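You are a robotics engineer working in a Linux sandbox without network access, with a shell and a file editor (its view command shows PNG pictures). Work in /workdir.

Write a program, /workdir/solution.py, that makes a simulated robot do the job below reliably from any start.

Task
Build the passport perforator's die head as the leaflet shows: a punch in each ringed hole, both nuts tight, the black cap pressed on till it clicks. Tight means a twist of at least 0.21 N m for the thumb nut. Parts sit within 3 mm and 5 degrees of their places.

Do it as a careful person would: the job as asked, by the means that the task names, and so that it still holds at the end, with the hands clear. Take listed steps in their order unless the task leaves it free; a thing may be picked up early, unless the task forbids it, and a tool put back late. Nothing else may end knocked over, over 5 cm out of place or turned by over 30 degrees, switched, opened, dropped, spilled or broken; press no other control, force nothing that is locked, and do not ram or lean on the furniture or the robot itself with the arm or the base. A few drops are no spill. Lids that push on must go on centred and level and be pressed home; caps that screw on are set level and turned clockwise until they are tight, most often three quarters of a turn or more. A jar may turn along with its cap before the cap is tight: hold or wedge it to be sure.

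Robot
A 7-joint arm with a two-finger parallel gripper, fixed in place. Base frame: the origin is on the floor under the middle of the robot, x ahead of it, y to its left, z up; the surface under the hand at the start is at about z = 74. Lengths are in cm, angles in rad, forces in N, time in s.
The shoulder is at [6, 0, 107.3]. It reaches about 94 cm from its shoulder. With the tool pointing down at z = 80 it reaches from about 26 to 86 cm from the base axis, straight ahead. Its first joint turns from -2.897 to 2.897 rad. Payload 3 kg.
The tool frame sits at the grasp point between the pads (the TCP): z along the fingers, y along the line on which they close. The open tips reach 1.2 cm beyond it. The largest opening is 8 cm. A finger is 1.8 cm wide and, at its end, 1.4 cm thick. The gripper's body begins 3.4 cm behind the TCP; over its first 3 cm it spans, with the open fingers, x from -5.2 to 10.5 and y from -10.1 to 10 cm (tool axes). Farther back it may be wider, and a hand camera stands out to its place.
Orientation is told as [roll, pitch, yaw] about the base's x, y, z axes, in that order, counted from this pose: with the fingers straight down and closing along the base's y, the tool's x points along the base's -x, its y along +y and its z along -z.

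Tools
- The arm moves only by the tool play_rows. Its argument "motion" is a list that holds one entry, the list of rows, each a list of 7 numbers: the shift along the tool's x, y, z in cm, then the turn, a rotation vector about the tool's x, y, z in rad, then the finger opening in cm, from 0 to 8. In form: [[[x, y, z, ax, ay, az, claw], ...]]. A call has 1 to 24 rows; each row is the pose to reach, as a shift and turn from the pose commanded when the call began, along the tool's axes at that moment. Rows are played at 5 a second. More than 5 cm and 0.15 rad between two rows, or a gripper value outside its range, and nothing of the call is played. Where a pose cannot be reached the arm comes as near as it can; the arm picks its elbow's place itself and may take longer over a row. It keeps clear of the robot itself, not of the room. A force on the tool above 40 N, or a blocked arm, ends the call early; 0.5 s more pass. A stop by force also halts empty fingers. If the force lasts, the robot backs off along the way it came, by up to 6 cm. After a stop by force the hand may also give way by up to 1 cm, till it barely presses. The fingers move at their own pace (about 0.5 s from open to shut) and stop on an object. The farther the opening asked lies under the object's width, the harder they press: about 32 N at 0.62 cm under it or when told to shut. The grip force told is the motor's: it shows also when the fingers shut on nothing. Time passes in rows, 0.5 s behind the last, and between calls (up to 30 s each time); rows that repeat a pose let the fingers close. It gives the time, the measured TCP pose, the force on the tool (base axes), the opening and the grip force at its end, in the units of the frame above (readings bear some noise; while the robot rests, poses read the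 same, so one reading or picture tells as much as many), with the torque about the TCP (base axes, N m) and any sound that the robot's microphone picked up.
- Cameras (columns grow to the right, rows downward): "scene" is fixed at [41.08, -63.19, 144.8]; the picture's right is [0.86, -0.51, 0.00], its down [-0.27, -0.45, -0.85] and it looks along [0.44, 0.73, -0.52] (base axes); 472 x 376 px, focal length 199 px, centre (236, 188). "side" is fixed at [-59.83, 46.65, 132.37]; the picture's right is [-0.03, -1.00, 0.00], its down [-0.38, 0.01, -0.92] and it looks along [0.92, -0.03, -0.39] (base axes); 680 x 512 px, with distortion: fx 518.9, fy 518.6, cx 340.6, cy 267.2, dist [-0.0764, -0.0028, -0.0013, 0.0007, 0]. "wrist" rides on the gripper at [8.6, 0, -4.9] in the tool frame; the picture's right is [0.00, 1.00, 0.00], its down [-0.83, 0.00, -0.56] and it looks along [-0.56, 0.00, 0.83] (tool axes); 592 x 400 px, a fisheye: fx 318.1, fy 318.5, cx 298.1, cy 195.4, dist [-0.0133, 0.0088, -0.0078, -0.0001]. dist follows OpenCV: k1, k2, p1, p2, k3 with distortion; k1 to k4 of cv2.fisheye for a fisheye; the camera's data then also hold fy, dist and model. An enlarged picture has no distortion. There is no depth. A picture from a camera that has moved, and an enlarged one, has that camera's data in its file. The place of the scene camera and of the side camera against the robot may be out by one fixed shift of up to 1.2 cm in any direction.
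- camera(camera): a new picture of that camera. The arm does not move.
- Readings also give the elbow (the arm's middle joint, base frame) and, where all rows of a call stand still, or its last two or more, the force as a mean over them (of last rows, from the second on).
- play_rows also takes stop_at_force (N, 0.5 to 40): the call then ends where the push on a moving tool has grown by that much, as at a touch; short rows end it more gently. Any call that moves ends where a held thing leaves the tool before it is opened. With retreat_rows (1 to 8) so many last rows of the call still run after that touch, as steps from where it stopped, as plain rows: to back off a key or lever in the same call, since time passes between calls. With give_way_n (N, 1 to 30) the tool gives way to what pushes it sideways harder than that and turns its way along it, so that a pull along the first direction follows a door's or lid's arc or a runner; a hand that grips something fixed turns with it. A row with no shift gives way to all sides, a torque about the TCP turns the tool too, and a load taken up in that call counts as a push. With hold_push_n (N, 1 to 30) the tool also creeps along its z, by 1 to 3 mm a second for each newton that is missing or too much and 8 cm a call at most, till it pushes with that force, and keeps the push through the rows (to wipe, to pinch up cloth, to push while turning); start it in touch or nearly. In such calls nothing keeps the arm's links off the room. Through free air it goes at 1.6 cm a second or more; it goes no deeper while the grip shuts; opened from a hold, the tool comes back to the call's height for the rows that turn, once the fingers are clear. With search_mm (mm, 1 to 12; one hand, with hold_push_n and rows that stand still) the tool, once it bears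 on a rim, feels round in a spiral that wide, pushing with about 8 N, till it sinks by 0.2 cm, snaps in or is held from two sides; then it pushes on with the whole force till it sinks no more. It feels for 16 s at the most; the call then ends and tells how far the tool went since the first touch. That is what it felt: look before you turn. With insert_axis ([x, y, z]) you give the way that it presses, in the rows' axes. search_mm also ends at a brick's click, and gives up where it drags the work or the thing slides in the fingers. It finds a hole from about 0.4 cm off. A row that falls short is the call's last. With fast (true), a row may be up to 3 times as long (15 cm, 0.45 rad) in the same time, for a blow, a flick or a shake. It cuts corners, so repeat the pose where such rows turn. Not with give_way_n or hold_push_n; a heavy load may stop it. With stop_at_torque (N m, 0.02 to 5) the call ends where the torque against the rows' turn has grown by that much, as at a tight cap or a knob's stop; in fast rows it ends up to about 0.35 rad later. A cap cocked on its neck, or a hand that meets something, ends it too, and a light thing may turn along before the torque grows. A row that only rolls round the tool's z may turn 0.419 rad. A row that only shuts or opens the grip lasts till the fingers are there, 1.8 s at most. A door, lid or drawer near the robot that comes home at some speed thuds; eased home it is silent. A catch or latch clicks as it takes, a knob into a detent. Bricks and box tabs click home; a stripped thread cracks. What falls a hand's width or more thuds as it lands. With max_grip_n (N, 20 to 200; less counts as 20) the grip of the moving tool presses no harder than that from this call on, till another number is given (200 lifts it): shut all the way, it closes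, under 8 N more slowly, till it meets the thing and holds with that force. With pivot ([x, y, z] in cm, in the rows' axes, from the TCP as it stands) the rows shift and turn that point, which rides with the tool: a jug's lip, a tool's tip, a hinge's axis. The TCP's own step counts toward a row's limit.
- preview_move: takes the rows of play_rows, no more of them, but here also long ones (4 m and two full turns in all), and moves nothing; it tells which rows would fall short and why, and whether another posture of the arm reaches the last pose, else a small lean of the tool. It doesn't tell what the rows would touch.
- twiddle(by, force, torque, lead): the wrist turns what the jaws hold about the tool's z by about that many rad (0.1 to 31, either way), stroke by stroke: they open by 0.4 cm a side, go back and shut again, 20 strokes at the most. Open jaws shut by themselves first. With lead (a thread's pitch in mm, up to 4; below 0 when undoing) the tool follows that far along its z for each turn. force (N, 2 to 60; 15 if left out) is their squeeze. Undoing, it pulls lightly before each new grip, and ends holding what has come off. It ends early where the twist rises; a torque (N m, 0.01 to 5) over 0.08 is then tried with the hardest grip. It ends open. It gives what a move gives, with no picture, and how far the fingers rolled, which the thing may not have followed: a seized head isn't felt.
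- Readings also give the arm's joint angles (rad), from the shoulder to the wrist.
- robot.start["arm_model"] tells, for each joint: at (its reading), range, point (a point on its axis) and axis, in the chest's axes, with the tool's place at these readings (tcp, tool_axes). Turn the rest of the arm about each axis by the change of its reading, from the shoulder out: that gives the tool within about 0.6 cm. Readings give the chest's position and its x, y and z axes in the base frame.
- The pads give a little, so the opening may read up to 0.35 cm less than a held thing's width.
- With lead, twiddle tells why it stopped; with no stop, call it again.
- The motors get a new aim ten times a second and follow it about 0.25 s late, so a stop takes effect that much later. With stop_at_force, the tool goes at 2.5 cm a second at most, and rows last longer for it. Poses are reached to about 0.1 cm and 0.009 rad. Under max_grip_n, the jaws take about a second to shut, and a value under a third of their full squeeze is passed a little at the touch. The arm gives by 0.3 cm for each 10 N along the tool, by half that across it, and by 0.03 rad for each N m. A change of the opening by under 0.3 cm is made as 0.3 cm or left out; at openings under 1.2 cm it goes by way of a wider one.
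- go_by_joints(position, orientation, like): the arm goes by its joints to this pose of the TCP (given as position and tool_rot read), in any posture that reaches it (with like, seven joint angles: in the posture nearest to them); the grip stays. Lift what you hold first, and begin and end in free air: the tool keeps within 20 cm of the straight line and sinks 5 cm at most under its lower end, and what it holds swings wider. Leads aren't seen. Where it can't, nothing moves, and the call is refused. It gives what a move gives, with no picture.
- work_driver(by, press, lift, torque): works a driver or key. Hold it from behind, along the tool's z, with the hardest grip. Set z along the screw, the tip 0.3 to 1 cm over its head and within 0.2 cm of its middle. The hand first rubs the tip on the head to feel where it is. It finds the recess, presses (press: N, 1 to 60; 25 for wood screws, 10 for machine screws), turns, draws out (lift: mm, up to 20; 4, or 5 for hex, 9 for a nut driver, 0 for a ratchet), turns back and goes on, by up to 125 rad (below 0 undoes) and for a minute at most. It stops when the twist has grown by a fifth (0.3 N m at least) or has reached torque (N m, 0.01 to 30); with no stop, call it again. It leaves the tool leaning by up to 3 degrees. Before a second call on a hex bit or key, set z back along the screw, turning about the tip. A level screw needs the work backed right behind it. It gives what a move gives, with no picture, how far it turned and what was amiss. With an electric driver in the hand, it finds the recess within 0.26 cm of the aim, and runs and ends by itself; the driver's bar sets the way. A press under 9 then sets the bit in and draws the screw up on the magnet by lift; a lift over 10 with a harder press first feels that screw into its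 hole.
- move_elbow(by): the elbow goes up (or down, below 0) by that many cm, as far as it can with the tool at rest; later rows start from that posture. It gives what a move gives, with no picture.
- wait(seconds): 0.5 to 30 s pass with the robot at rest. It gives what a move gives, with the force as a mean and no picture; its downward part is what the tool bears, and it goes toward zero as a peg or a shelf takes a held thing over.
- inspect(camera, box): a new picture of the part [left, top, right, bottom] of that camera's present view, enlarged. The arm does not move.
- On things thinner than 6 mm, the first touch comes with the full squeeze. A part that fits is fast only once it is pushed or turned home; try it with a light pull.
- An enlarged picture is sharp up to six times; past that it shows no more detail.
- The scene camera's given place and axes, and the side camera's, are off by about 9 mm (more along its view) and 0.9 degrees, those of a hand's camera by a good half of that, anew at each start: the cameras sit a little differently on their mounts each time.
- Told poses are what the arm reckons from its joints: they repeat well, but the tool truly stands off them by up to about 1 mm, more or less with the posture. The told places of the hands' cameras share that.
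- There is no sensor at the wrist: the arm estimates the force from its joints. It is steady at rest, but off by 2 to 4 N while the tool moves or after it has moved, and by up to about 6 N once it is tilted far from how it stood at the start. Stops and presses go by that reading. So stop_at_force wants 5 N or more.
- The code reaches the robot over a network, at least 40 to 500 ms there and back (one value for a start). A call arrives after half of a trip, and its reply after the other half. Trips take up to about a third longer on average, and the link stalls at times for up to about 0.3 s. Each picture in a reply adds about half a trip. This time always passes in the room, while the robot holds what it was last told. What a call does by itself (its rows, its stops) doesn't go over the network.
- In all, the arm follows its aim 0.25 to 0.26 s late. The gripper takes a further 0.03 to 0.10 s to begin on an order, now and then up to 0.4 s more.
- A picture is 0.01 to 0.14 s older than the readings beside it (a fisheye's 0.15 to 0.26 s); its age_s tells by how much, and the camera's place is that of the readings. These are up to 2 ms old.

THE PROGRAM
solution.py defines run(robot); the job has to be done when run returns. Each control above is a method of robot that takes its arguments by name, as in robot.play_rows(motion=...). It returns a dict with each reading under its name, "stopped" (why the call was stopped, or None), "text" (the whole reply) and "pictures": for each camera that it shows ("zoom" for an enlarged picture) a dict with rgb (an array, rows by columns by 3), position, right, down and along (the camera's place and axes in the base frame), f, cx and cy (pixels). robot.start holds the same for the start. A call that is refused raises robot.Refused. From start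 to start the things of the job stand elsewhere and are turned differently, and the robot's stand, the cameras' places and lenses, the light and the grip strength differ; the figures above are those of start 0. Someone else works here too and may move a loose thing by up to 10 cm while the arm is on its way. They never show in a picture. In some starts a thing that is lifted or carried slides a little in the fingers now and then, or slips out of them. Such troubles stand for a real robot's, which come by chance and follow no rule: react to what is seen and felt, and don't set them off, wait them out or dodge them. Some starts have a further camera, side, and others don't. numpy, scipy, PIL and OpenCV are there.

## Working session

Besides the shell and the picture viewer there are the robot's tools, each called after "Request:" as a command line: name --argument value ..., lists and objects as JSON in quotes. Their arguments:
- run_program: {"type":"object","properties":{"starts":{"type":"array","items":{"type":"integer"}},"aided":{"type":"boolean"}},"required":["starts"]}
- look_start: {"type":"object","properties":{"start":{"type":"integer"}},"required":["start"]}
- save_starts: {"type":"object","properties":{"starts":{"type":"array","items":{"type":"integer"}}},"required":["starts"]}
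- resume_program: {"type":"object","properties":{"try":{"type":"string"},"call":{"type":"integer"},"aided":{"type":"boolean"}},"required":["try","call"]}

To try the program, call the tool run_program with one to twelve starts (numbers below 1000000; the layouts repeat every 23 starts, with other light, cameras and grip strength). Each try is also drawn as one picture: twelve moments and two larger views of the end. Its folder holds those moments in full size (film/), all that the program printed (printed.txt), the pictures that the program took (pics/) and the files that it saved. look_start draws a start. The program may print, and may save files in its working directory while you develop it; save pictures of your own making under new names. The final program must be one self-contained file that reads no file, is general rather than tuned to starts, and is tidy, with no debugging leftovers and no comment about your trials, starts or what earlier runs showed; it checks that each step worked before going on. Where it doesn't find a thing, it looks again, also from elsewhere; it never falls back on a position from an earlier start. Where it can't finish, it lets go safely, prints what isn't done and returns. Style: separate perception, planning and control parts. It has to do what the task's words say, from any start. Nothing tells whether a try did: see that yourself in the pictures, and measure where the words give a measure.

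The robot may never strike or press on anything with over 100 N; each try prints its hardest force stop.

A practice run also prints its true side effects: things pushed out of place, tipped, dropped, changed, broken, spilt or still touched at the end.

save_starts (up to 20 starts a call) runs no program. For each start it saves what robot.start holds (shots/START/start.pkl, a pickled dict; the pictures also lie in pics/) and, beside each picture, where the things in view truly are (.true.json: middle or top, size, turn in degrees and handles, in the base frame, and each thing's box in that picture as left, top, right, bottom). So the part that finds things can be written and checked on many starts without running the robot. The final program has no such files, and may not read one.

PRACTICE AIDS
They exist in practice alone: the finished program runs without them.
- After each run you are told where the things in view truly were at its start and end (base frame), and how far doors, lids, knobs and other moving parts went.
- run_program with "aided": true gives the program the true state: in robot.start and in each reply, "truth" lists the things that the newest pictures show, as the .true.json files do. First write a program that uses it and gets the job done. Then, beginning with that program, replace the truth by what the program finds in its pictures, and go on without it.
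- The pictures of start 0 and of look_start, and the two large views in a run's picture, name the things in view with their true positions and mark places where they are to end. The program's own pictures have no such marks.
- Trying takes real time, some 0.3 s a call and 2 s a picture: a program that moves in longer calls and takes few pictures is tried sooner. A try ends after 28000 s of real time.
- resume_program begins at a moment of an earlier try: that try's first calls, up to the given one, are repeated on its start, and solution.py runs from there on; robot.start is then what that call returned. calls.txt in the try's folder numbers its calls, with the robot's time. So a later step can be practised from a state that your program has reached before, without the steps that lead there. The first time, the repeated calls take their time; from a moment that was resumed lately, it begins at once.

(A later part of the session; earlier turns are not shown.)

```bash
cd /workdir && cat src/30_views.py src/35_fit.py src/40_detect.py
```

```text
# =====================================================================================
# Perception
# =====================================================================================


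class Mount:
    """Where the wrist camera sits on the tool, and the factors that take out its colour cast."""

    def __init__(self, tool, picture):
        axes = np.array([picture["right"], picture["down"], picture["along"]]).T
        self.nominal = tool.inverse() @ Pose(picture["position"], Rotation.from_matrix(axes).as_matrix())
        self.pose = self.nominal
        self.lens = Lens(picture)
        self.balance = np.ones(3, np.float32)


class Lens:
    """Maps between a picture's pixels and directions in the camera's frame."""

    def __init__(self, picture):
        self.focal = np.array([picture["f"], picture.get("fy", picture["f"])])
        self.centre = np.array([picture["cx"], picture["cy"]])
        self.size = np.array(picture["rgb"].shape[1::-1])
        self.fisheye = np.array(picture["dist"]) if picture.get("model") == "fisheye" else None

    def pixels(self, points):
        side, depth = points[..., :2], points[..., 2:]
        if self.fisheye is None:
            return side / np.maximum(depth, 1e-3) * self.focal + self.centre
        radius = np.hypot(side[..., :1], side[..., 1:]) + 1e-9
        angle = np.minimum(np.arctan2(radius, depth), 1.4)
        bent = angle * np.polyval([*self.fisheye[::-1], 1], angle * angle)
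        return side * (bent / radius) * self.focal + self.centre

    def rays(self, pixels):
        flat = (pixels - self.centre) / self.focal
        if self.fisheye is not None:
            flat = cv2.fisheye.undistortPoints(flat[None], np.eye(3), self.fisheye)[0]
        return unit(np.c_[flat, np.ones(len(flat))])

    def covers(self, pixels, border=3):
        return ((pixels >= border) & (pixels < self.size - 1 - border)).all(-1)


class Outlook:
    """What the wrist camera can see from a pose of the hand, past the fingers and their load."""

    def __init__(self, tool, gap, mount, load=None):
        self.tool, self.gap, self.mount, self.lens = tool, gap, mount, mount.lens
        self.carried = [Thing(load.thing.shape, tool @ load.grip)] if load else []

    @property
    def camera(self):
        return self.tool @ self.mount.pose

    def pixels(self, points):
        return self.lens.pixels(self.camera.inverse()(points))

    def shows(self, points, shape=None):
        """Which points are in the picture; a load doesn't hide those of its own shape."""
        local = self.tool.inverse()(points)
        hidden = [box.blocks(local, self.mount.pose.p - local, -0.03) for box in finger_boxes(self.gap) + HAND_BOXES[:1]]
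        hidden += [thing.hides(points, self.camera.p, 0.08) for thing in self.carried if thing.shape is not shape]
        return self.lens.covers(self.pixels(points)) & ~np.any(hidden, axis=0)


class View(Outlook):
    """An outlook with its picture."""

    def __init__(self, picture, *outlook):
        super().__init__(*outlook)
        self.rgb = np.ascontiguousarray(picture["rgb"])
        self.lens = Lens(picture)

    def cover(self, clouds):
        """A mask of the pixels that convex bodies cover, each given by points."""
        mask = np.zeros(self.rgb.shape[:2], np.uint8)
        for local in map(self.camera.inverse(), clouds):
            ahead = local[unit(local)[:, 2] > 0.3]
            if len(ahead):
                corners = unit(ahead[cv2.convexHull((ahead[:, :2] / ahead[:, 2:]).astype(np.float32), returnPoints=False)[:, 0]])
                rim = np.linspace(corners, np.roll(corners, -1, axis=0), 10, axis=1).reshape(-1, 3)
                cv2.fillPoly(mask, [np.rint(self.lens.pixels(rim)).astype(np.int32)], 1)
        return mask

    def uncovered(self, things=()):
        """A mask of the pixels that neither the hand nor the things cover."""
        fingers = [self.tool(box.grown(0.25).surface(0.5)) for box in finger_boxes(self.gap)]
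        return 1 - self.cover(fingers + [thing.cloud() for thing in [*things, *self.carried]])

    def without(self, things, table):
        """A copy of the view in which all that the things, the table or the room account for has the table's colour."""
        colours = self.rgb * self.mount.balance
        known = np.maximum(TABLE_PAINT(colours), 1 - cv2.erode(self.cover([table.cloud]), np.ones((15, 15), np.uint8)))
        solids = [(thing, solid) for thing in things for solid in thing.shape.solids]
        for thing, solid in sorted(solids, key=lambda pair: pair[0].pose(pair[1].surface(2.0))[:, 2].max()):
            paint, margin = thing.shape.paint, 1.0 if thing.shape is LEAFLET else 0.2
            inside, near = (self.cover([thing.pose(solid.grown(grow).surface(1.0))]) > 0 for grow in (-0.15, margin))
            known[inside] = 0
            known[near] = np.max([known[near], *(paint(colours[near] * light) for light in (0.8, 1.8))], axis=0) if paint else 1
        view = copy.copy(self)
        view.rgb = np.clip(self.rgb + (TABLE_COLOUR - colours) / self.mount.balance * known[..., None], 0, 255).astype(np.uint8)
        return view


def match_features(views):
    """Rays to the same spots in pairs of views: the two views' numbers and the two rays."""
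    sift, matcher = cv2.SIFT_create(500, contrastThreshold=0.02), cv2.BFMatcher()
    found = []
    for view in views:
        keys, looks = sift.detectAndCompute(view.rgb, view.uncovered())
        found.append((view.lens.rays(np.array([key.pt for key in keys]) - 0.25), looks) if len(keys) > 8 else None)
    matches = []
    for i, j in itertools.combinations(range(len(views)), 2):
        if found[i] and found[j] and 5 < views[i].camera.distance(views[j].camera) < 36:
            pairs = matcher.knnMatch(found[i][1], found[j][1], k=2)
            matches += [(i, j, *found[i][0][best.queryIdx], *found[j][0][best.trainIdx])
                        for best, second in pairs if best.distance < 0.7 * second.distance]
    matches = np.array(matches).reshape(-1, 8)
    return matches[:, 0].astype(int), matches[:, 1].astype(int), matches[:, 2:5], matches[:, 5:]


def calibrate(mount, views):
    """Sets the mount so that matched rays meet, those to the floor at its height; returns the spots where they do."""
    first, second, first_rays, second_rays = match_features(views)

    def triangulate(change):
        cameras = [view.tool @ mount.nominal @ Pose.of(change) for view in views]
        places, axes = np.array([c.p for c in cameras]), np.array([c.R for c in cameras])
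        a = np.einsum("nij,nj->ni", axes[first], first_rays)
        b = np.einsum("nij,nj->ni", axes[second], second_rays)
        base, normal = places[second] - places[first], np.cross(a, b)
        spread = np.hypot(*(np.linalg.norm(np.cross(base, ray), axis=1) for ray in (a, b)))
        depth = (np.cross(base, b) * normal).sum(1) / (normal * normal).sum(1)
        miss = (base * normal).sum(1) / spread * mount.lens.focal[0]
        return miss, depth, places[first] + a * depth[:, None]

    def errors(change):
        miss, _, spots = triangulate(change)
        return np.r_[miss[use], 0.35 * spots[on_floor, 2], 0.3 * change / doubt]

    change = np.zeros(6)
    doubt = np.array([1, 1, 1, 0.02, 0.02, 0.02])
    for scale in (4.0, 1.2, 0.5):
        miss, depth, spots = triangulate(change)
        use = (abs(miss) < 4 * scale) & (depth > 5)
        on_floor = use & (abs(spots[:, 2]) < 3 + 2 * scale)
        change = least_squares(errors, change, loss="cauchy", f_scale=scale, x_scale=doubt).x
    mount.pose = mount.nominal @ Pose.of(change)
    miss, depth, spots = triangulate(change)
    return spots[(abs(miss) < 0.8) & (depth > 5)]
def edge_field(rgb):
    """For each pixel, how clearly an edge runs there: the doubled angle's cosine and sine."""
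    smooth = cv2.GaussianBlur(rgb.astype(np.float32), (0, 0), 0.7)
    dx, dy = (cv2.Sobel(smooth, -1, *order, scale=1 / 8) for order in ((1, 0), (0, 1)))
    total = np.ones((1, 3), np.float32)
    xx, yy, xy = (cv2.transform(product, total) for product in (dx * dx, dy * dy, dx * dy))
    level = 2 * cv2.GaussianBlur(xx + yy, (0, 0), 2.0) + 12.0
    return cv2.merge([(xx - yy) / level, 2 * xy / level])


def sample(image, pixels, method=cv2.INTER_LINEAR):
    """The image's values at a table of pixels."""
    return cv2.remap(image, pixels.astype(np.float32), None, method)


class Sighting:
    """A thing's edges as one view would show them, less what the hand and other things hide."""

    def __init__(self, view, shape, pose, others):
        self.view, self.shape, self.pose = view, shape, pose
        self.others = [other for other in others if other.pose.distance(pose) < other.shape.radius + shape.radius + 12]
        eye = view.camera.p
        points, ways = shape.outline(pose.inverse()(eye))
        world = pose(points)
        seen = self.shows(world)
        self.share = seen.mean()
        self.points = points[seen]
        self.pixels = view.pixels(world[seen])
        self.along = unit(view.pixels(pose(self.points + 0.01 * ways[seen])) - self.pixels)
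        self.across = np.c_[-self.along[:, 1], self.along[:, 0]]
        self.scale = view.lens.focal[0] / np.linalg.norm(pose(UP * shape.height / 2) - eye)

    def shows(self, points):
        hidden = [other.hides(points, self.view.camera.p) for other in self.others]
        return self.view.shows(points, self.shape) & ~np.any(hidden, axis=0)

    def colours(self, points):
        """The picture's colours at those of the points that show."""
        columns, rows = np.rint(self.view.pixels(points[self.shows(points)])).astype(int).T
        return self.view.rgb[rows, columns] * self.view.mount.balance

    def agreement(self, shifts, turns, blur):
        """For each nudge of the pose, the summed edge response; edges are smeared by blur (cm)."""
        back = self.view.camera.inverse()
        arms = (self.points @ self.pose.R.T) @ (back.R @ turns).transpose(0, 2, 1)
        pixels = self.view.lens.pixels(arms + back(self.pose.p + shifts)[:, None])
        low = np.clip(self.pixels.min(0) - 4 * blur * self.scale - 12, 0, None).astype(int)
        high = (self.pixels.max(0) + 4 * blur * self.scale + 12).astype(int)
        shrink = max(1, int(blur * self.scale / 1.5))
        crop = self.view.rgb[low[1]:high[1], low[0]:high[0]]
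        crop = cv2.resize(crop, None, fx=1 / shrink, fy=1 / shrink, interpolation=cv2.INTER_AREA)
        smear = max(0.5, blur * self.scale / shrink)
        field = cv2.GaussianBlur(edge_field(crop), (0, 0), smear) * np.hypot(1, smear / 0.9)
        found = sample(field, (pixels - low + 0.5) / shrink - 0.5)
        x, y = self.across.T
        return np.minimum(found[..., 0] * (x * x - y * y) + found[..., 1] * (2 * x * y), 1).sum(1)

    def nearest_edges(self, reach):
        """For each point, whether the picture has an edge within reach (cm), and its pixel."""
        span = max(2.5, reach * self.scale)
        steps = np.arange(-np.ceil(span) - 3, np.ceil(span) + 3.1, 0.5)
        across = self.pixels[:, None] + steps[:, None] * self.across[:, None]
        profile = sum(sample(self.view.rgb, across + k * self.along[:, None], cv2.INTER_CUBIC).astype(np.float32)
                      for k in (-1.5, -0.5, 0.5, 1.5)) / 4
        slope = np.linalg.norm(gaussian_filter1d(profile, 1.9, axis=1, order=1), axis=2) * 2
        before, here, after = slope[:, :-2], slope[:, 1:-1], slope[:, 2:]
        merit = ((here >= before) & (here > after) & (here > 2)) * np.sqrt(here) * np.exp(-1.4 * (steps[1:-1] / span) ** 2)
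        best = np.arange(len(merit)), merit.argmax(1)
        bend = np.minimum(before[best] - 2 * here[best] + after[best], -1e-6)
        offsets = steps[1:-1][best[1]] + 0.25 * (before[best] - after[best]) / bend
        return merit[best] > 0, self.pixels + offsets[:, None] * self.across

    def equations(self, reach):
        """A row for each edge found: how its miss grows with nudges of the thing and the mount, and the miss."""
        found, edges = self.nearest_edges(reach)
        camera = self.view.camera
        local = camera.inverse()(self.pose(self.points))
        moved = np.array([self.view.lens.pixels(local + 1e-3 * axis) for axis in np.eye(3)])
        pull = ((moved - self.pixels) * self.across).sum(2).T / 1e-3
        push = pull @ camera.R.T
        misses = ((self.pixels - edges) * self.across).sum(1)
        rows = np.c_[push, np.cross(self.points @ self.pose.R.T, push), -pull, np.cross(pull, local), misses]
        return rows[found] / (0.3 + 0.25 * reach * self.scale)


def robust_step(slopes, misses, start):
    """The step that shrinks most misses and keeps start + step small."""
    step = np.zeros(len(start))
    for _ in range(4):
        weights = 0.25 / (1 + (misses + slopes @ step) ** 2)
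        weighted = slopes.T * weights
        step = -np.linalg.solve(weighted @ slopes + np.eye(len(start)), weighted @ misses + start)
    return step


class Matcher:
    """Fits a shape to views.

    A doubt is six spreads: shifts and turns along the given axes, about a pivot that lies by
    the given offset from the thing's origin.
    """

    def __init__(self, shape, views, others=(), axes=np.eye(3), pivot=np.zeros(3)):
        self.shape, self.views, self.others = shape, views, others
        self.axes = np.kron(np.eye(2), axes)
        self.axes[:3, 3:] = np.cross(pivot, axes.T).T

    def sightings(self, pose):
        middle = pose(UP * self.shape.height / 2)
        near = [view for view in self.views
                if view.lens.covers(view.pixels(middle), -self.shape.radius * view.lens.focal[0] / view.camera.distance(pose))]
        found = [Sighting(view, self.shape, pose, self.others) for view in near]
        found = sorted((s for s in found if len(s.points) > 7), key=lambda s: -s.scale * s.share)
        return found[:7]

    def evidence(self, pose):
        """How many outline points the views bear out, and how many they should show."""
        sightings = self.sightings(pose)
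        found = sum(s.agreement(np.zeros((1, 3)), np.eye(3)[None], 0.03)[0] for s in sightings)
        return found, sum(len(s.points) for s in sightings) + 5

    def best(self, poses):
        """The pose that accounts for most edges, earlier ones first, and its support, from about 0 to 1."""
        found, expected = np.array([self.evidence(pose) for pose in poses]).T
        k = np.argmax(found - 0.3 * expected - 0.01 * expected.max() * np.arange(len(poses)))
        return poses[k], found[k] / expected[k]

    def paint(self, pose):
        """How much of the thing's body shows in its colour."""
        colours = np.vstack([np.zeros((0, 3))] + [s.colours(pose(self.shape.core)) for s in self.sightings(pose)])
        return self.shape.paint(colours).sum() / (len(colours) + 5) if self.shape.paint else 1.0

    def search(self, pose, doubt, tries=400):
        """The best pose within a few doubts: rounds of ever closer random nudges."""
        random = np.random.default_rng(0)
        doubt = np.array(doubt, float)
        lever = max(self.shape.radius, self.shape.height / 2)
        size = max(doubt[:3].max(), lever * doubt[3:].max() / 2)
        best, share = np.zeros((1, 6)), 1.0
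        while share * size > 0.05:
            centre = pose.nudged(self.axes @ best[0])
            sightings = self.sightings(centre)
            nudges = np.vstack([best, best[np.arange(tries) % len(best)] + random.normal(size=(tries, 6)) * doubt * share])
            nudges = np.clip(nudges, -3 * doubt, 3 * doubt)
            relative = (nudges - best[0]) @ self.axes.T
            turns = Rotation.from_rotvec(relative[:, 3:]).as_matrix()
            score = sum((s.agreement(relative[:, :3], turns, 0.45 * share * size + 0.03) for s in sightings), np.zeros(len(nudges)))
            best = nudges[np.argsort(-score, kind="stable")[:12]]
            share *= 0.62
        return pose.nudged(self.axes @ best[0])

    def equations(self, pose, reach):
        return np.vstack([np.zeros((0, 13))] + [s.equations(reach) for s in self.sightings(pose)])

    def refine(self, pose, doubt, reaches=(0.15, 0.08, 0.04), start=None):
        """The pose that lays the outline on the nearest edges; the doubt counts from the given pose."""
        basis = self.axes * np.array(doubt, float)
        nudge = np.zeros(6)
        if start is not None:
            nudge = np.linalg.pinv(basis) @ np.r_[start.p - pose.p, turn_vector(start.R @ pose.R.T)]
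        for reach in reaches:
            rows = self.equations(pose.nudged(basis @ nudge), reach)
            nudge += robust_step(rows[:, :6] @ basis, rows[:, 12], nudge)
        return pose.nudged(basis @ nudge)

    def fit(self, pose, doubt):
        """The fitted pose and its support."""
        return self.best([self.refine(pose, doubt, start=start) for start in (pose, self.search(pose, doubt))])


def adjust(mount, views, things, doubt):
    """Corrects the mount, by the fingers and by things that stand on the table, and the things' places with it."""
    level = np.array([0.3, 0.3, 0, 0, 0, 0.03])
    fingers = finger_fronts(views[0].gap)
    for reach in (0.35, 0.25, 0.15, 0.1, 0.06):
        blocks = [Matcher(thing.shape, views, [t for t in things if t is not thing]).equations(thing.pose, reach)
                  for thing in things]
        on_hand = np.vstack([Sighting(view, fingers, view.tool, []).equations(min(reach, 0.2)) for view in views[::2]])
        rows = np.vstack(blocks + [on_hand])
        slopes = np.c_[rows[:, 6:12] * doubt, block_diag(*(block[:, :6] * level for block in blocks), on_hand[:, :0])]
        steps = robust_step(slopes, rows[:, 12], np.zeros(slopes.shape[1])).reshape(-1, 6)
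        mount.pose = mount.pose @ Pose.of(steps[0] * doubt)
        for thing, step in zip(things, steps[1:]):
            thing.pose = thing.pose.nudged(step * level)
class Overview:
    """The views laid over each other on level planes above a floor: edges at a plane's height coincide."""

    CELL = 0.2
    HEIGHTS = (0.7, 1.6, 2.45, 3.7)

    def __init__(self, views, low, high, hiding=(), floor=TABLE):
        self.origin, self.floor = np.array(low, float), floor
        self.size = tuple(int(n) for n in (np.array(high) - low) / self.CELL)
        self.edges = np.zeros((len(self.HEIGHTS), *self.size[::-1], 3), np.float32)
        self.colour = np.zeros((*self.size[::-1], 4), np.float32)
        for view in views:
            self.add(view, hiding)
        self.coverage = self.colour[..., 3]
        self.colour = self.colour[..., :3] / (self.coverage[..., None] + 1e-3) * views[0].mount.balance
        self.edges = self.edges[..., :2] / (self.edges[..., 2:] + 0.6)

    def add(self, view, hiding):
        foot, above = view.camera.p[:2], view.camera.p[2] - self.floor
        half = 300
        cell = 1.15 * above / half
        offsets = np.stack(np.meshgrid(*[np.arange(-half, half + 1, 10) * cell] * 2), -1)
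        coarse = view.pixels(np.dstack([foot + offsets, np.full(offsets.shape[:2], self.floor)]))
        grid = np.stack(np.meshgrid(*[np.arange(2 * half + 1, dtype=np.float32) / 10] * 2), -1)
        pixels = sample(coarse.astype(np.float32), grid)
        plan = sample(view.rgb, pixels, cv2.INTER_CUBIC)
        weight = cv2.erode(sample(view.uncovered(hiding), pixels, cv2.INTER_NEAREST), np.ones((9, 9), np.uint8))
        weight = weight * ramp(np.hypot(*(grid * 10 - half).T), half, 0.6 * half).astype(np.float32)
        edges = cv2.GaussianBlur(np.dstack([edge_field(plan) * weight[..., None], weight]), (0, 0), 0.7)

        def laid(image, height):
            zoom = cell * (1 - height / above) / self.CELL
            shift = (foot - self.origin) / self.CELL - zoom * half
            return cv2.warpAffine(image, np.c_[zoom * np.eye(2), shift], self.size)

        for plane, height in zip(self.edges, self.HEIGHTS):
            plane += laid(edges, height)
        self.colour += laid(np.dstack([plan * weight[..., None], weight]), 1.2)

    def response(self, planes, curves, pose, coarseness):
        """At each cell, how well the curves' edges show, turned as in the pose and set there."""
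        points, ways = joined(curves)
        points, ways = pose(points), unit((ways @ pose.R.T)[:, :2])
        levels = abs(points[:, 2:] - self.HEIGHTS).argmin(1)
        half = int(abs(points[:, :2]).max() / (self.CELL * coarseness)) + 2
        kernels = np.zeros((len(planes), 2, 2 * half + 1, 2 * half + 1), np.float32)
        cells = points[:, :2] / (self.CELL * coarseness) + half
        for corner in itertools.product((0, 1), repeat=2):
            near = np.floor(cells).astype(int) + corner
            share = (1 - abs(cells - near)).prod(1) / len(points)
            np.add.at(kernels, (levels, 0, *near.T[::-1]), share * (ways[:, 1] ** 2 - ways[:, 0] ** 2))
            np.add.at(kernels, (levels, 1, *near.T[::-1]), share * -2 * ways[:, 0] * ways[:, 1])
        return coarseness * sum(cv2.filter2D(planes[level][k], -1, kernels[level, k]) for level in set(levels) for k in (0, 1))

    def spread(self, plane, shape, pose, coarseness):
        """At each cell, a plane's mean under the shape, turned as in the pose and set there."""
        outline = pose(shape.cloud)[:, :2] * 0.85 / (self.CELL * coarseness)
        half = int(abs(outline).max()) + 1
        kernel = np.zeros((2 * half + 1,) * 2, np.float32)
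        cv2.fillConvexPoly(kernel, cv2.convexHull(np.rint(outline + half).astype(np.int32)), 1)
        return cv2.filter2D(plane, -1, kernel / kernel.sum())

    def candidates(self, shape, postures, count, taken, table):
        """The likeliest poses of a shape in any of the postures, over the table and away from things already found."""
        coarseness = 1 if shape.radius < 3 else 2
        unexplained = 1 - self.footprints(taken)
        planes = [[shrunk(plane[..., k] * unexplained, coarseness) for k in (0, 1)] for plane in self.edges]
        paint = shape.paint and shape.paint(shrunk(self.colour, coarseness)).astype(np.float32)
        best, choice = -1, 0
        for k, (pose, curves) in enumerate(postures):
            score = self.response(planes, curves, pose, coarseness)
            if shape.paint:
                score *= 0.15 + 0.85 * self.spread(paint, shape, pose, coarseness)
            choice, best = np.where(score > best, k, choice), np.maximum(score, best)
        rows, columns = np.nonzero((best == maximum_filter(best, 7)) & (best > 0.02))
        places = self.origin + (np.c_[columns, rows] * coarseness + (coarseness - 1) / 2) * self.CELL
        order = [k for k in np.argsort(-best[rows, columns]) if table.inset(places[k]) > -1.5][:count]
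        return [postures[choice[rows[k], columns[k]]][0].shifted((*places[k], self.floor)) for k in order]

    def table_colour(self):
        """The colour of the table top, which is the large bright area."""
        colours = self.colour[self.coverage > 0.5]
        brightness = colours.sum(1)
        return np.median(colours[brightness > np.percentile(brightness, 70)], axis=0)

    def footprints(self, things):
        """A mask of the cells where the things rise over the floor."""
        mask = np.zeros(self.size[::-1], np.float32)
        for points in (thing.pose(solid.surface(0.6)) for thing in things for solid in thing.shape.solids):
            if points[:, 2].max() > self.floor + 0.3:
                cv2.fillConvexPoly(mask, cv2.convexHull(np.rint((points[:, :2] - self.origin) / self.CELL).astype(np.int32)), 1)
        return cv2.dilate(mask, np.ones((3, 3), np.uint8))


def shrunk(image, factor):
    return image if factor == 1 else cv2.resize(image, None, fx=1 / factor, fy=1 / factor, interpolation=cv2.INTER_AREA)
```

```bash
cd /workdir && cat src/45_scene.py src/50_kinematics.py
```

```text
def find_leaflet(spots, views):
    """The leaflet, from the spots of its print, which lie in one leaning plane; or None."""
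    spots = spots[(spots[:, 2] > TABLE + 2) & (spots[:, 2] < TABLE + 27) & (np.hypot(*spots[:, :2].T) < 135)]
    setback = (spots[:, 2] - TABLE) * np.tan(LEAFLET_LEAN)
    on_face, facing = np.zeros(len(spots), bool), 0.0
    for yaw in np.arange(0, 2 * np.pi, 0.01):
        depths = spots @ turn(yaw * UP)[:, 1] - setback
        close = abs(depths[:, None] - depths[::3]) < 0.5
        if close.size and close.sum(0).max() > on_face.sum():
            on_face, facing = close[:, close.sum(0).argmax()], yaw
    if on_face.sum() < 15:
        return None
    axes = turn(facing * UP)
    along, depths, _ = (spots[on_face] @ axes).T
    origin = axes @ (np.mean(np.percentile(along, (2, 98))), np.median(depths - setback[on_face]), TABLE)
    rough = Pose(origin, axes @ turn((-LEAFLET_LEAN, 0, 0)))
    return Thing(LEAFLET, Matcher(LEAFLET, views, axes=axes).fit(rough, (2.0, 0.3, 0, 0, 0, 0.015))[0])


RESTING_TILTS = {SPRING: [np.pi / 2], PUNCH: [np.pi / 2 - 0.12], NUT: [np.pi / 2, np.pi], CAP: [np.pi / 2, np.pi]}
PROPPED = np.array([0.25, 0.25, 0.25, 0.16, 0.16, 0.1])
TUMBLED = np.array([0.9, 0.9, 0.9, 0.1, 0.1, 0.1])
LEAST_RATING = 0.27


def resting(shape, tilt, yaw):
    """The pose of a shape tipped over by the tilt, with its middle over the origin and its lowest point level with it."""
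    axes = turn(yaw * UP) @ turn((tilt, 0, 0))
    x, y, _ = axes[:, 2] * shape.height / 2
    return Pose((-x, -y, -(shape.cloud @ axes[2]).min()), axes)


def upright_postures(shape):
    """The ways a shape may stand about, each with the edges that then show from above."""
    heights = (0, 0.8, 1.4) if shape in PLATES else (0,)
    yaws = [0] if shape.round else np.arange(0, np.pi, np.pi / 45)
    return [(Pose.level(0, 0, z, yaw), shape.top) for yaw in yaws for z in heights]


def fallen_postures(shape):
    """The ways a shape may lie, in groups of like ones, each with the edges that then show from above."""
    groups = [[resting(shape, tilt, yaw) for yaw in yaws] for tilt in RESTING_TILTS.get(shape, [])
              for yaws in (np.arange(24).reshape(8, 3) * np.pi / 12 if tilt < 2 else [[0]])]
    return [[(pose, [shape.outline(pose.inverse()(100 * UP))]) for pose in group] for group in groups]


def tumbled(shape, views, low, high):
    """Rough poses of a plate that may lie anyhow: rolled round the line along which its colour shows from all sides."""
    spots = np.random.default_rng(0).uniform((*low, TABLE), (*high, TABLE + POST_TOP + 1), (1000, 500, 3))
    maps = [np.dstack([shape.paint(view.rgb * view.mount.balance), np.ones(view.rgb.shape[:2])]).astype(np.float32)
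            * view.uncovered()[..., None] for view in views]
    found, seen = sum(sample(image, view.pixels(spots)) for image, view in zip(maps, views)).transpose(2, 0, 1)
    suit = found / (seen + 1)
    body = spots[suit > max(0.3, 0.7 * suit.max())]
    if len(body) < 10:
        return []
    body = body[np.linalg.norm(body - np.median(body, axis=0), axis=1) < 12]
    along = np.linalg.eigh(np.cov(body.T))[1][:, -1]
    middle = body.mean(0) + along * np.percentile((body - body.mean(0)) @ along, (3, 97)).mean()
    across = unit(np.cross(UP, along))
    frame = Pose(middle, np.c_[along, across, np.cross(along, across)])
    return [frame @ Pose(R=turn((roll, 0, 0))) @ Pose((0, -np.sign(roll) * aside, -0.3))
            for roll in np.linspace(-1.65, 1.65, 12) for aside in (0, 2.5)]


def usual_doubt(shape, pose):
    """How a thing of this shape may be off a rough pose in which it rests."""
    if shape in PLATES:
        return np.array([0.4, 0.4, 0.5, 0.12, 0.12, 0.05])
    if not shape.round:
        return np.array([0.3, 0.3, 0, 0, 0, 0.03])
    flat = min(abs(pose.tilt - tilt) for tilt in [0, *RESTING_TILTS[shape]]) < 1e-3
    return np.array([0.15, 0.15, 0, 0, 0, 0.1 * (abs(pose.R[2, 2]) < 0.98)]) if flat else PROPPED / 2


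def fallen_fit(matcher, rough):
    """The pose near a rough one that the views bear out best, and its support; the part may lie propped up."""
    pose, support = matcher.fit(rough, usual_doubt(matcher.shape, rough))
    if support > 0.12:
        propped, gain = matcher.fit(pose, PROPPED if matcher.shape.round else 1.8 * usual_doubt(matcher.shape, rough))
        pose, support = (propped, gain - 0.06) if gain > support + 0.06 else (pose, support)
    return pose, support


def overlap(thing, other):
    """Whether two things would have to share their space."""
    points = other.pose.inverse()(thing.pose(thing.shape.core))
    inside = np.any([solid.distance(points) == 0 for solid in other.shape.solids], axis=0)
    return inside.mean() > 0.25 or np.linalg.norm(thing.middle - other.middle) < 0.9


class TableTop:
    """Where the table top is: what has its colour, and what that encloses."""

    def __init__(self, overview):
        like = (np.ptp(np.log((overview.colour + 8) / np.add(TABLE_COLOUR, 8)), axis=-1) < 0.16) & (overview.colour[..., 0] > 150)
        like = cv2.morphologyEx(like.astype(np.uint8), cv2.MORPH_OPEN, np.ones((21, 21), np.uint8))
        _, areas, sizes, _ = cv2.connectedComponentsWithStats(like)
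        sizes = sizes[1:, cv2.CC_STAT_AREA]
        rows, columns = np.nonzero(np.isin(areas, 1 + np.flatnonzero(sizes > 0.08 * sizes.max())))
        hull = ConvexHull(overview.origin + np.c_[columns, rows] * overview.CELL)
        spread = np.vstack([hull.points[hull.vertices], hull.points[::47]])
        self.cloud = np.c_[spread, np.full(len(spread), TABLE)]
        self.outline, self.low, self.high = hull.equations, hull.min_bound - 4, hull.max_bound + 4

    def inset(self, points):
        """How far the outermost of the points is inside the table's edge."""
        return -(points[..., :2] @ self.outline[:, :2].T + self.outline[:, 2]).max()


class Scene:
    """The things on the table as last seen; the stack is the shoe and the parts seated on it."""

    SEARCH_ORDER = (SHOE, BLOCK, HOLDER, BACKING_PLATE, DIE_PLATE, SPRING, CAP, REST, NUT, PUNCH)

    def __init__(self):
        self.things, self.seated, self.held, self.table = [], [], [], None

    def all(self, shape):
        return [thing for thing in self.things if thing.shape is shape]

    def loose(self, shape):
        return [thing for thing in self.all(shape) if thing not in self.seated]

    def others(self, *things):
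        return [thing for thing in self.things if thing not in things]

    def lacking(self, shape):
        return shape.count - sum(thing.shape is shape for thing in self.things + self.held)

    def missing(self):
        return [shape for shape in self.SEARCH_ORDER if self.lacking(shape)]

    def parts_missing(self):
        return [shape for shape in self.missing() if shape not in (BLOCK, REST)]

    def forget(self, thing):
        self.things = self.others(thing)

    def take(self, thing):
        self.things, self.held = self.others(thing), [thing]

    def put(self, thing):
        self.things, self.held = self.things + [thing], []

    def survey(self, views, low, high):
        """Calibrates the camera on views of the whole table and finds the things in them."""
        mount, self.things = views[0].mount, []
        spots = calibrate(mount, views)
        mount.balance = mount.balance * TABLE_COLOUR / Overview(views[::3], low, high).table_colour()
        self.table = TableTop(Overview(views, low, high))
        low, high = self.table.low, self.table.high
        self.find(views, Overview(views, low, high), (SHOE, BLOCK, SPRING, CAP))
        if self.things:
            adjust(mount, views, self.things, np.array([0.3, 0.3, 0.3, 0.005, 0.005, 0.005]))
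        self.things += filter(None, [find_leaflet(spots, views)])
        self.find(views, Overview(views, low, high, self.all(LEAFLET)), self.missing())
        self.find_fallen(views, low, high)

    def accept(self, shape, rated):
        """Adds things of a shape that is missing, in the best of the rated poses."""
        for pose, rating in sorted(rated, key=lambda pair: -pair[1]):
            thing = Thing(shape, pose)
            if rating > LEAST_RATING and self.lacking(shape) and not any(overlap(thing, other) for other in self.things):
                self.things = self.things + [thing]

    def find(self, views, overview, shapes):
        """Adds the missing things of these shapes that stand upright on the table."""
        for shape in shapes:
            matcher = Matcher(shape, views, self.things)
            roughs = overview.candidates(shape, upright_postures(shape), self.lacking(shape) + 4, self.things, self.table)
            fits = [matcher.fit(rough, usual_doubt(shape, rough)) for rough in roughs]
            self.accept(shape, [(pose, support * (0.3 + 0.7 * matcher.paint(pose))) for pose, support in fits])

    def find_fallen(self, views, low, high):
        """Adds the missing parts, however they lie, from what the known things leave unaccounted for."""
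        for shape in self.parts_missing() if self.all(SHOE) else ():
            rests = [view.without(self.things, self.table) for view in views]
            matcher, novel = Matcher(shape, views, self.things), Matcher(shape, rests, self.things)
            roughs = [pose for overview in [Overview(rests, low, high), *(self.perches(rests) if shape.round else ())]
                      for postures in [upright_postures(shape), *fallen_postures(shape)]
                      for pose in overview.candidates(shape, postures, self.lacking(shape) + 2, self.things, self.table)]
            roughs = sorted(((novel.paint(pose), pose) for pose in roughs + self.niches(shape)), key=lambda pair: -pair[0])
            fits = [fallen_fit(matcher, pose) for paint, pose in roughs[:6 + 6 * self.lacking(shape)] if paint > 0.1]
            if shape in PLATES and all(support < 0.55 for _, support in fits):
                fits += [matcher.fit(rough, TUMBLED) for rough in tumbled(shape, rests, low, high)]
            self.accept(shape, [(pose, support * 1.5 * ramp(novel.paint(pose), 0.15, 0.6)) for pose, support in fits])

    def perches(self, views):
        """Overviews of the faces in sight on which a part may have landed."""
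        tops = [thing for thing in self.things if not thing.shape.round and thing.shape is not LEAFLET and self.in_sight(thing, views, 0.2)]
        floors = [(thing, thing.pose(UP * thing.shape.solids[0].high[2])[2]) for thing in tops]
        floors += [(thing, floor + 1.0) for thing, floor in floors if thing.shape is HOLDER and thing in self.seated]
        return [Overview(views, thing.cloud().min(0)[:2] - 4, thing.cloud().max(0)[:2] + 4, floor=floor) for thing, floor in floors]

    def niches(self, shape):
        """The poses of a part that has fallen onto a post or into a hole of the stack."""
        return [seat.pose(base) for seat in NICHES for base in self.stack() if seat.shape is shape and base.shape is seat.base]

    def revise(self, views, centre, radius):
        """Checks the things round a place against new views, and looks there for those that are missing."""
        middle = np.clip(centre[:2], self.table.low, self.table.high)
        low, high = np.maximum(middle - radius - 14, self.table.low), np.minimum(middle + radius + 14, self.table.high)
        if np.linalg.norm((self.stack()[0].pose.p - centre)[:2]) < radius + 5 and not self.track_stack(views):
            self.find_stack(views, low, high)
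        for thing in self.near(centre, radius):
            if self.in_sight(thing, views) and not self.track(thing, views, usual_doubt(thing.shape, thing.pose) / 2):
                self.forget(thing)
        if moved := [shape for shape in self.missing() if shape in (BLOCK, REST)]:
            self.find(views, Overview(views, low, high, self.all(LEAFLET)), moved)
        self.find_fallen(views, low, high)

    def find_stack(self, views, low, high):
        """Looks for a stack that was moved, by its uppermost plate."""
        top = [thing for thing in self.stack() if not thing.shape.round][-1]
        others = self.others(*self.stack())
        overview = Overview(views, low, high, self.all(LEAFLET), top.pose.p[2])
        below = top.pose.inverse() @ self.stack()[0].pose
        roughs = [Pose((*pose.p[:2], top.pose.p[2]), pose.R) @ Pose.level(0, 0, 0, yaw) @ below for yaw in (0, np.pi)
                  for pose in overview.candidates(top.shape, upright_postures(top.shape), 4, others, self.table)]
        matcher = Matcher(Group(self.stack()), views, others)
        for pose, rating in sorted((matcher.fit(rough, usual_doubt(SHOE, rough)) for rough in roughs), key=lambda fit: fit[1]):
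            if rating > LEAST_RATING:
                self.move_stack(self.stack()[0], pose)

    def near(self, centre, radius):
        """The things round a place that stand by themselves."""
        return [thing for thing in self.others(*self.stack()) if thing.shape is not LEAFLET
                and np.linalg.norm((thing.middle - centre)[:2]) < radius + thing.shape.radius / 2]

    def in_sight(self, thing, views, share=0.55):
        return any(s.share > share for s in Matcher(thing.shape, views, self.others(thing)).sightings(thing.pose))

    def still_there(self, thing, views):
        """Whether the views show a thing near its place, which is left as it is."""
        return Matcher(thing.shape, views, self.others(thing)).fit(thing.pose, usual_doubt(thing.shape, thing.pose) / 2)[1] > 0.15

    def locate(self, thing, views, doubt):
        """Where the views show a thing; None if they don't show it near its place."""
        pose, rating = Matcher(thing.shape, views, self.others(thing)).fit(thing.pose, doubt)
        return pose if rating > LEAST_RATING else None

    def track(self, thing, views, doubt):
        """Sets a thing to where the views show it; False if they don't."""
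        pose = self.locate(thing, views, doubt)
        thing.pose = pose or thing.pose
        return pose is not None

    def stack(self):
        return self.all(SHOE) + self.seated

    def move_stack(self, base, pose):
        """Sets one part of the stack to a pose and takes the rest along."""
        shift = pose @ base.pose.inverse()
        for thing in self.stack():
            thing.pose = (shift @ thing.pose).squared()

    def track_stack(self, views, base=None):
        """Sets the stack to where the views show it, and then more closely by one of its parts."""
        shoe = self.stack()[0]
        level = Pose.level(*shoe.pose.p[:2], TABLE, shoe.pose.yaw)
        matcher = Matcher(Group(self.stack()), views, self.others(*self.stack()))
        pose, rating = matcher.fit(level, (0.2, 0.2, 0.07, 0.002, 0.002, 0.015))
        if rating < LEAST_RATING:
            return False
        self.move_stack(shoe, pose)
        if base:
            matcher = Matcher(base.shape, views, self.others(base))
            self.move_stack(base, matcher.refine(base.pose, (0.04, 0.04, 0.03, 0.001, 0.001, 0.003), (0.08, 0.04)))
        return True
# =====================================================================================
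# Planning
# =====================================================================================


class Kinematics:
    """What the arm can reach, and paths that keep its last joint in range."""

    ELBOW_BEND = 0.62
    JOINT_MARGIN = 0.12

    def __init__(self, start):
        model = start["arm_model"]
        chest = Pose(start["chest position"], np.array(start["chest axes"]).T)
        self.zero = np.array(model["at"])
        self.points = chest(model["point"])
        self.axes = unit(np.array(model["axis"]) @ chest.R.T)
        tool_axes = Rotation.from_matrix(np.array(model["tool_axes"]).T).as_matrix()
        self.tool = chest @ Pose(model["tcp"], tool_axes)
        self.low, self.high = np.array(model["range"]).T + [[self.JOINT_MARGIN], [-self.JOINT_MARGIN]]
        self.low[3] = self.ELBOW_BEND
        self.mid_spin = (self.low[6] + self.high[6]) / 2

    def forward(self, joints):
        """The tool's pose, and each joint's place and axis."""
        R, shift = np.eye(3), np.zeros(3)
        points, axes = [], []
        for point, axis, angle in zip(self.points, self.axes, joints - self.zero):
            points.append(R @ point + shift)
            axes.append(R @ axis)
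            R = R @ turn(axis * angle)
            shift = points[-1] - R @ point
        return Pose(shift, R) @ self.tool, np.array(points), np.array(axes)

    def solve(self, pose):
        """Joint angles that reach the pose with the elbow up, or None."""
        radius, bearing, _, spin = self.polar(pose)[:4]
        joints = np.clip([bearing, radius / 50 - 0.8, 0, 3.6 - radius / 32, 0, 1.1, spin], self.low, self.high)
        ease = np.array([1, 1, 0.1, 1, 1, 1, 1])
        for _ in range(40):
            tool, points, axes = self.forward(joints)
            error = np.r_[(pose.p - tool.p) / 30, cv2.Rodrigues(pose.R @ tool.R.T)[0].ravel()]
            if np.linalg.norm(error) < 1e-3:
                return joints if abs(joints[2]) < 0.9 else None
            jacobian = np.vstack([np.cross(axes, tool.p - points).T / 30, axes.T])
            free = ease.copy()
            for _ in range(2):
                weighted = jacobian * free
                step = weighted.T @ np.linalg.solve(weighted @ jacobian.T + 1e-3 * np.eye(6), error)
                free[((joints <= self.low) & (step < 0)) | ((joints >= self.high) & (step > 0))] = 0
            if np.abs(step).max() < 2e-4:
                break
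            joints = np.clip(joints + step * min(1, 0.4 / np.abs(step).max()), self.low, self.high)
        return None

    def bearing(self, point):
        return np.arctan2(point[1] - self.points[0, 1], point[0] - self.points[0, 0])

    def spin(self, pose):
        """About the last joint's angle."""
        return wrap(self.bearing(pose.p) - hand_yaw(pose.R), self.mid_spin)

    def polar(self, pose):
        """Radius, bearing, height, spin, pitch and roll."""
        radius = np.linalg.norm(pose.p[:2] - self.points[0, :2])
        return np.array([radius, self.bearing(pose.p), pose.p[2], self.spin(pose), *hand_angles(pose.R)[1:]])

    def from_polar(self, radius, bearing, height, spin, pitch=0.0, roll=0.0):
        x, y = self.points[0, :2] + radius * np.array([np.cos(bearing), np.sin(bearing)])
        return Pose((x, y, height), hand_axes(bearing - spin, pitch, roll))

    def sweep(self, start, end):
        """Poses from start (left out) to end, swinging round the shoulder."""
        a, b = self.polar(start), self.polar(end)
        length = np.linalg.norm((b - a)[:3] * [1, max(a[0], b[0]), 1])
        angle = abs((b - a)[1] - (b - a)[3]) + np.linalg.norm((b - a)[4:])
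        count = int(max(length / 4.0, angle / 0.135)) + 1
        return [self.from_polar(*(a + (b - a) * k / count)) for k in range(1, count + 1)]


def straight(start, end, step=2.5):
    """Poses from start (left out) to end on a line, at most a step apart."""
    count = int(max(start.distance(end) / step, start.angle(end) / 0.135)) + 1
    return [start.toward(end, k / count) for k in range(1, count + 1)]
```

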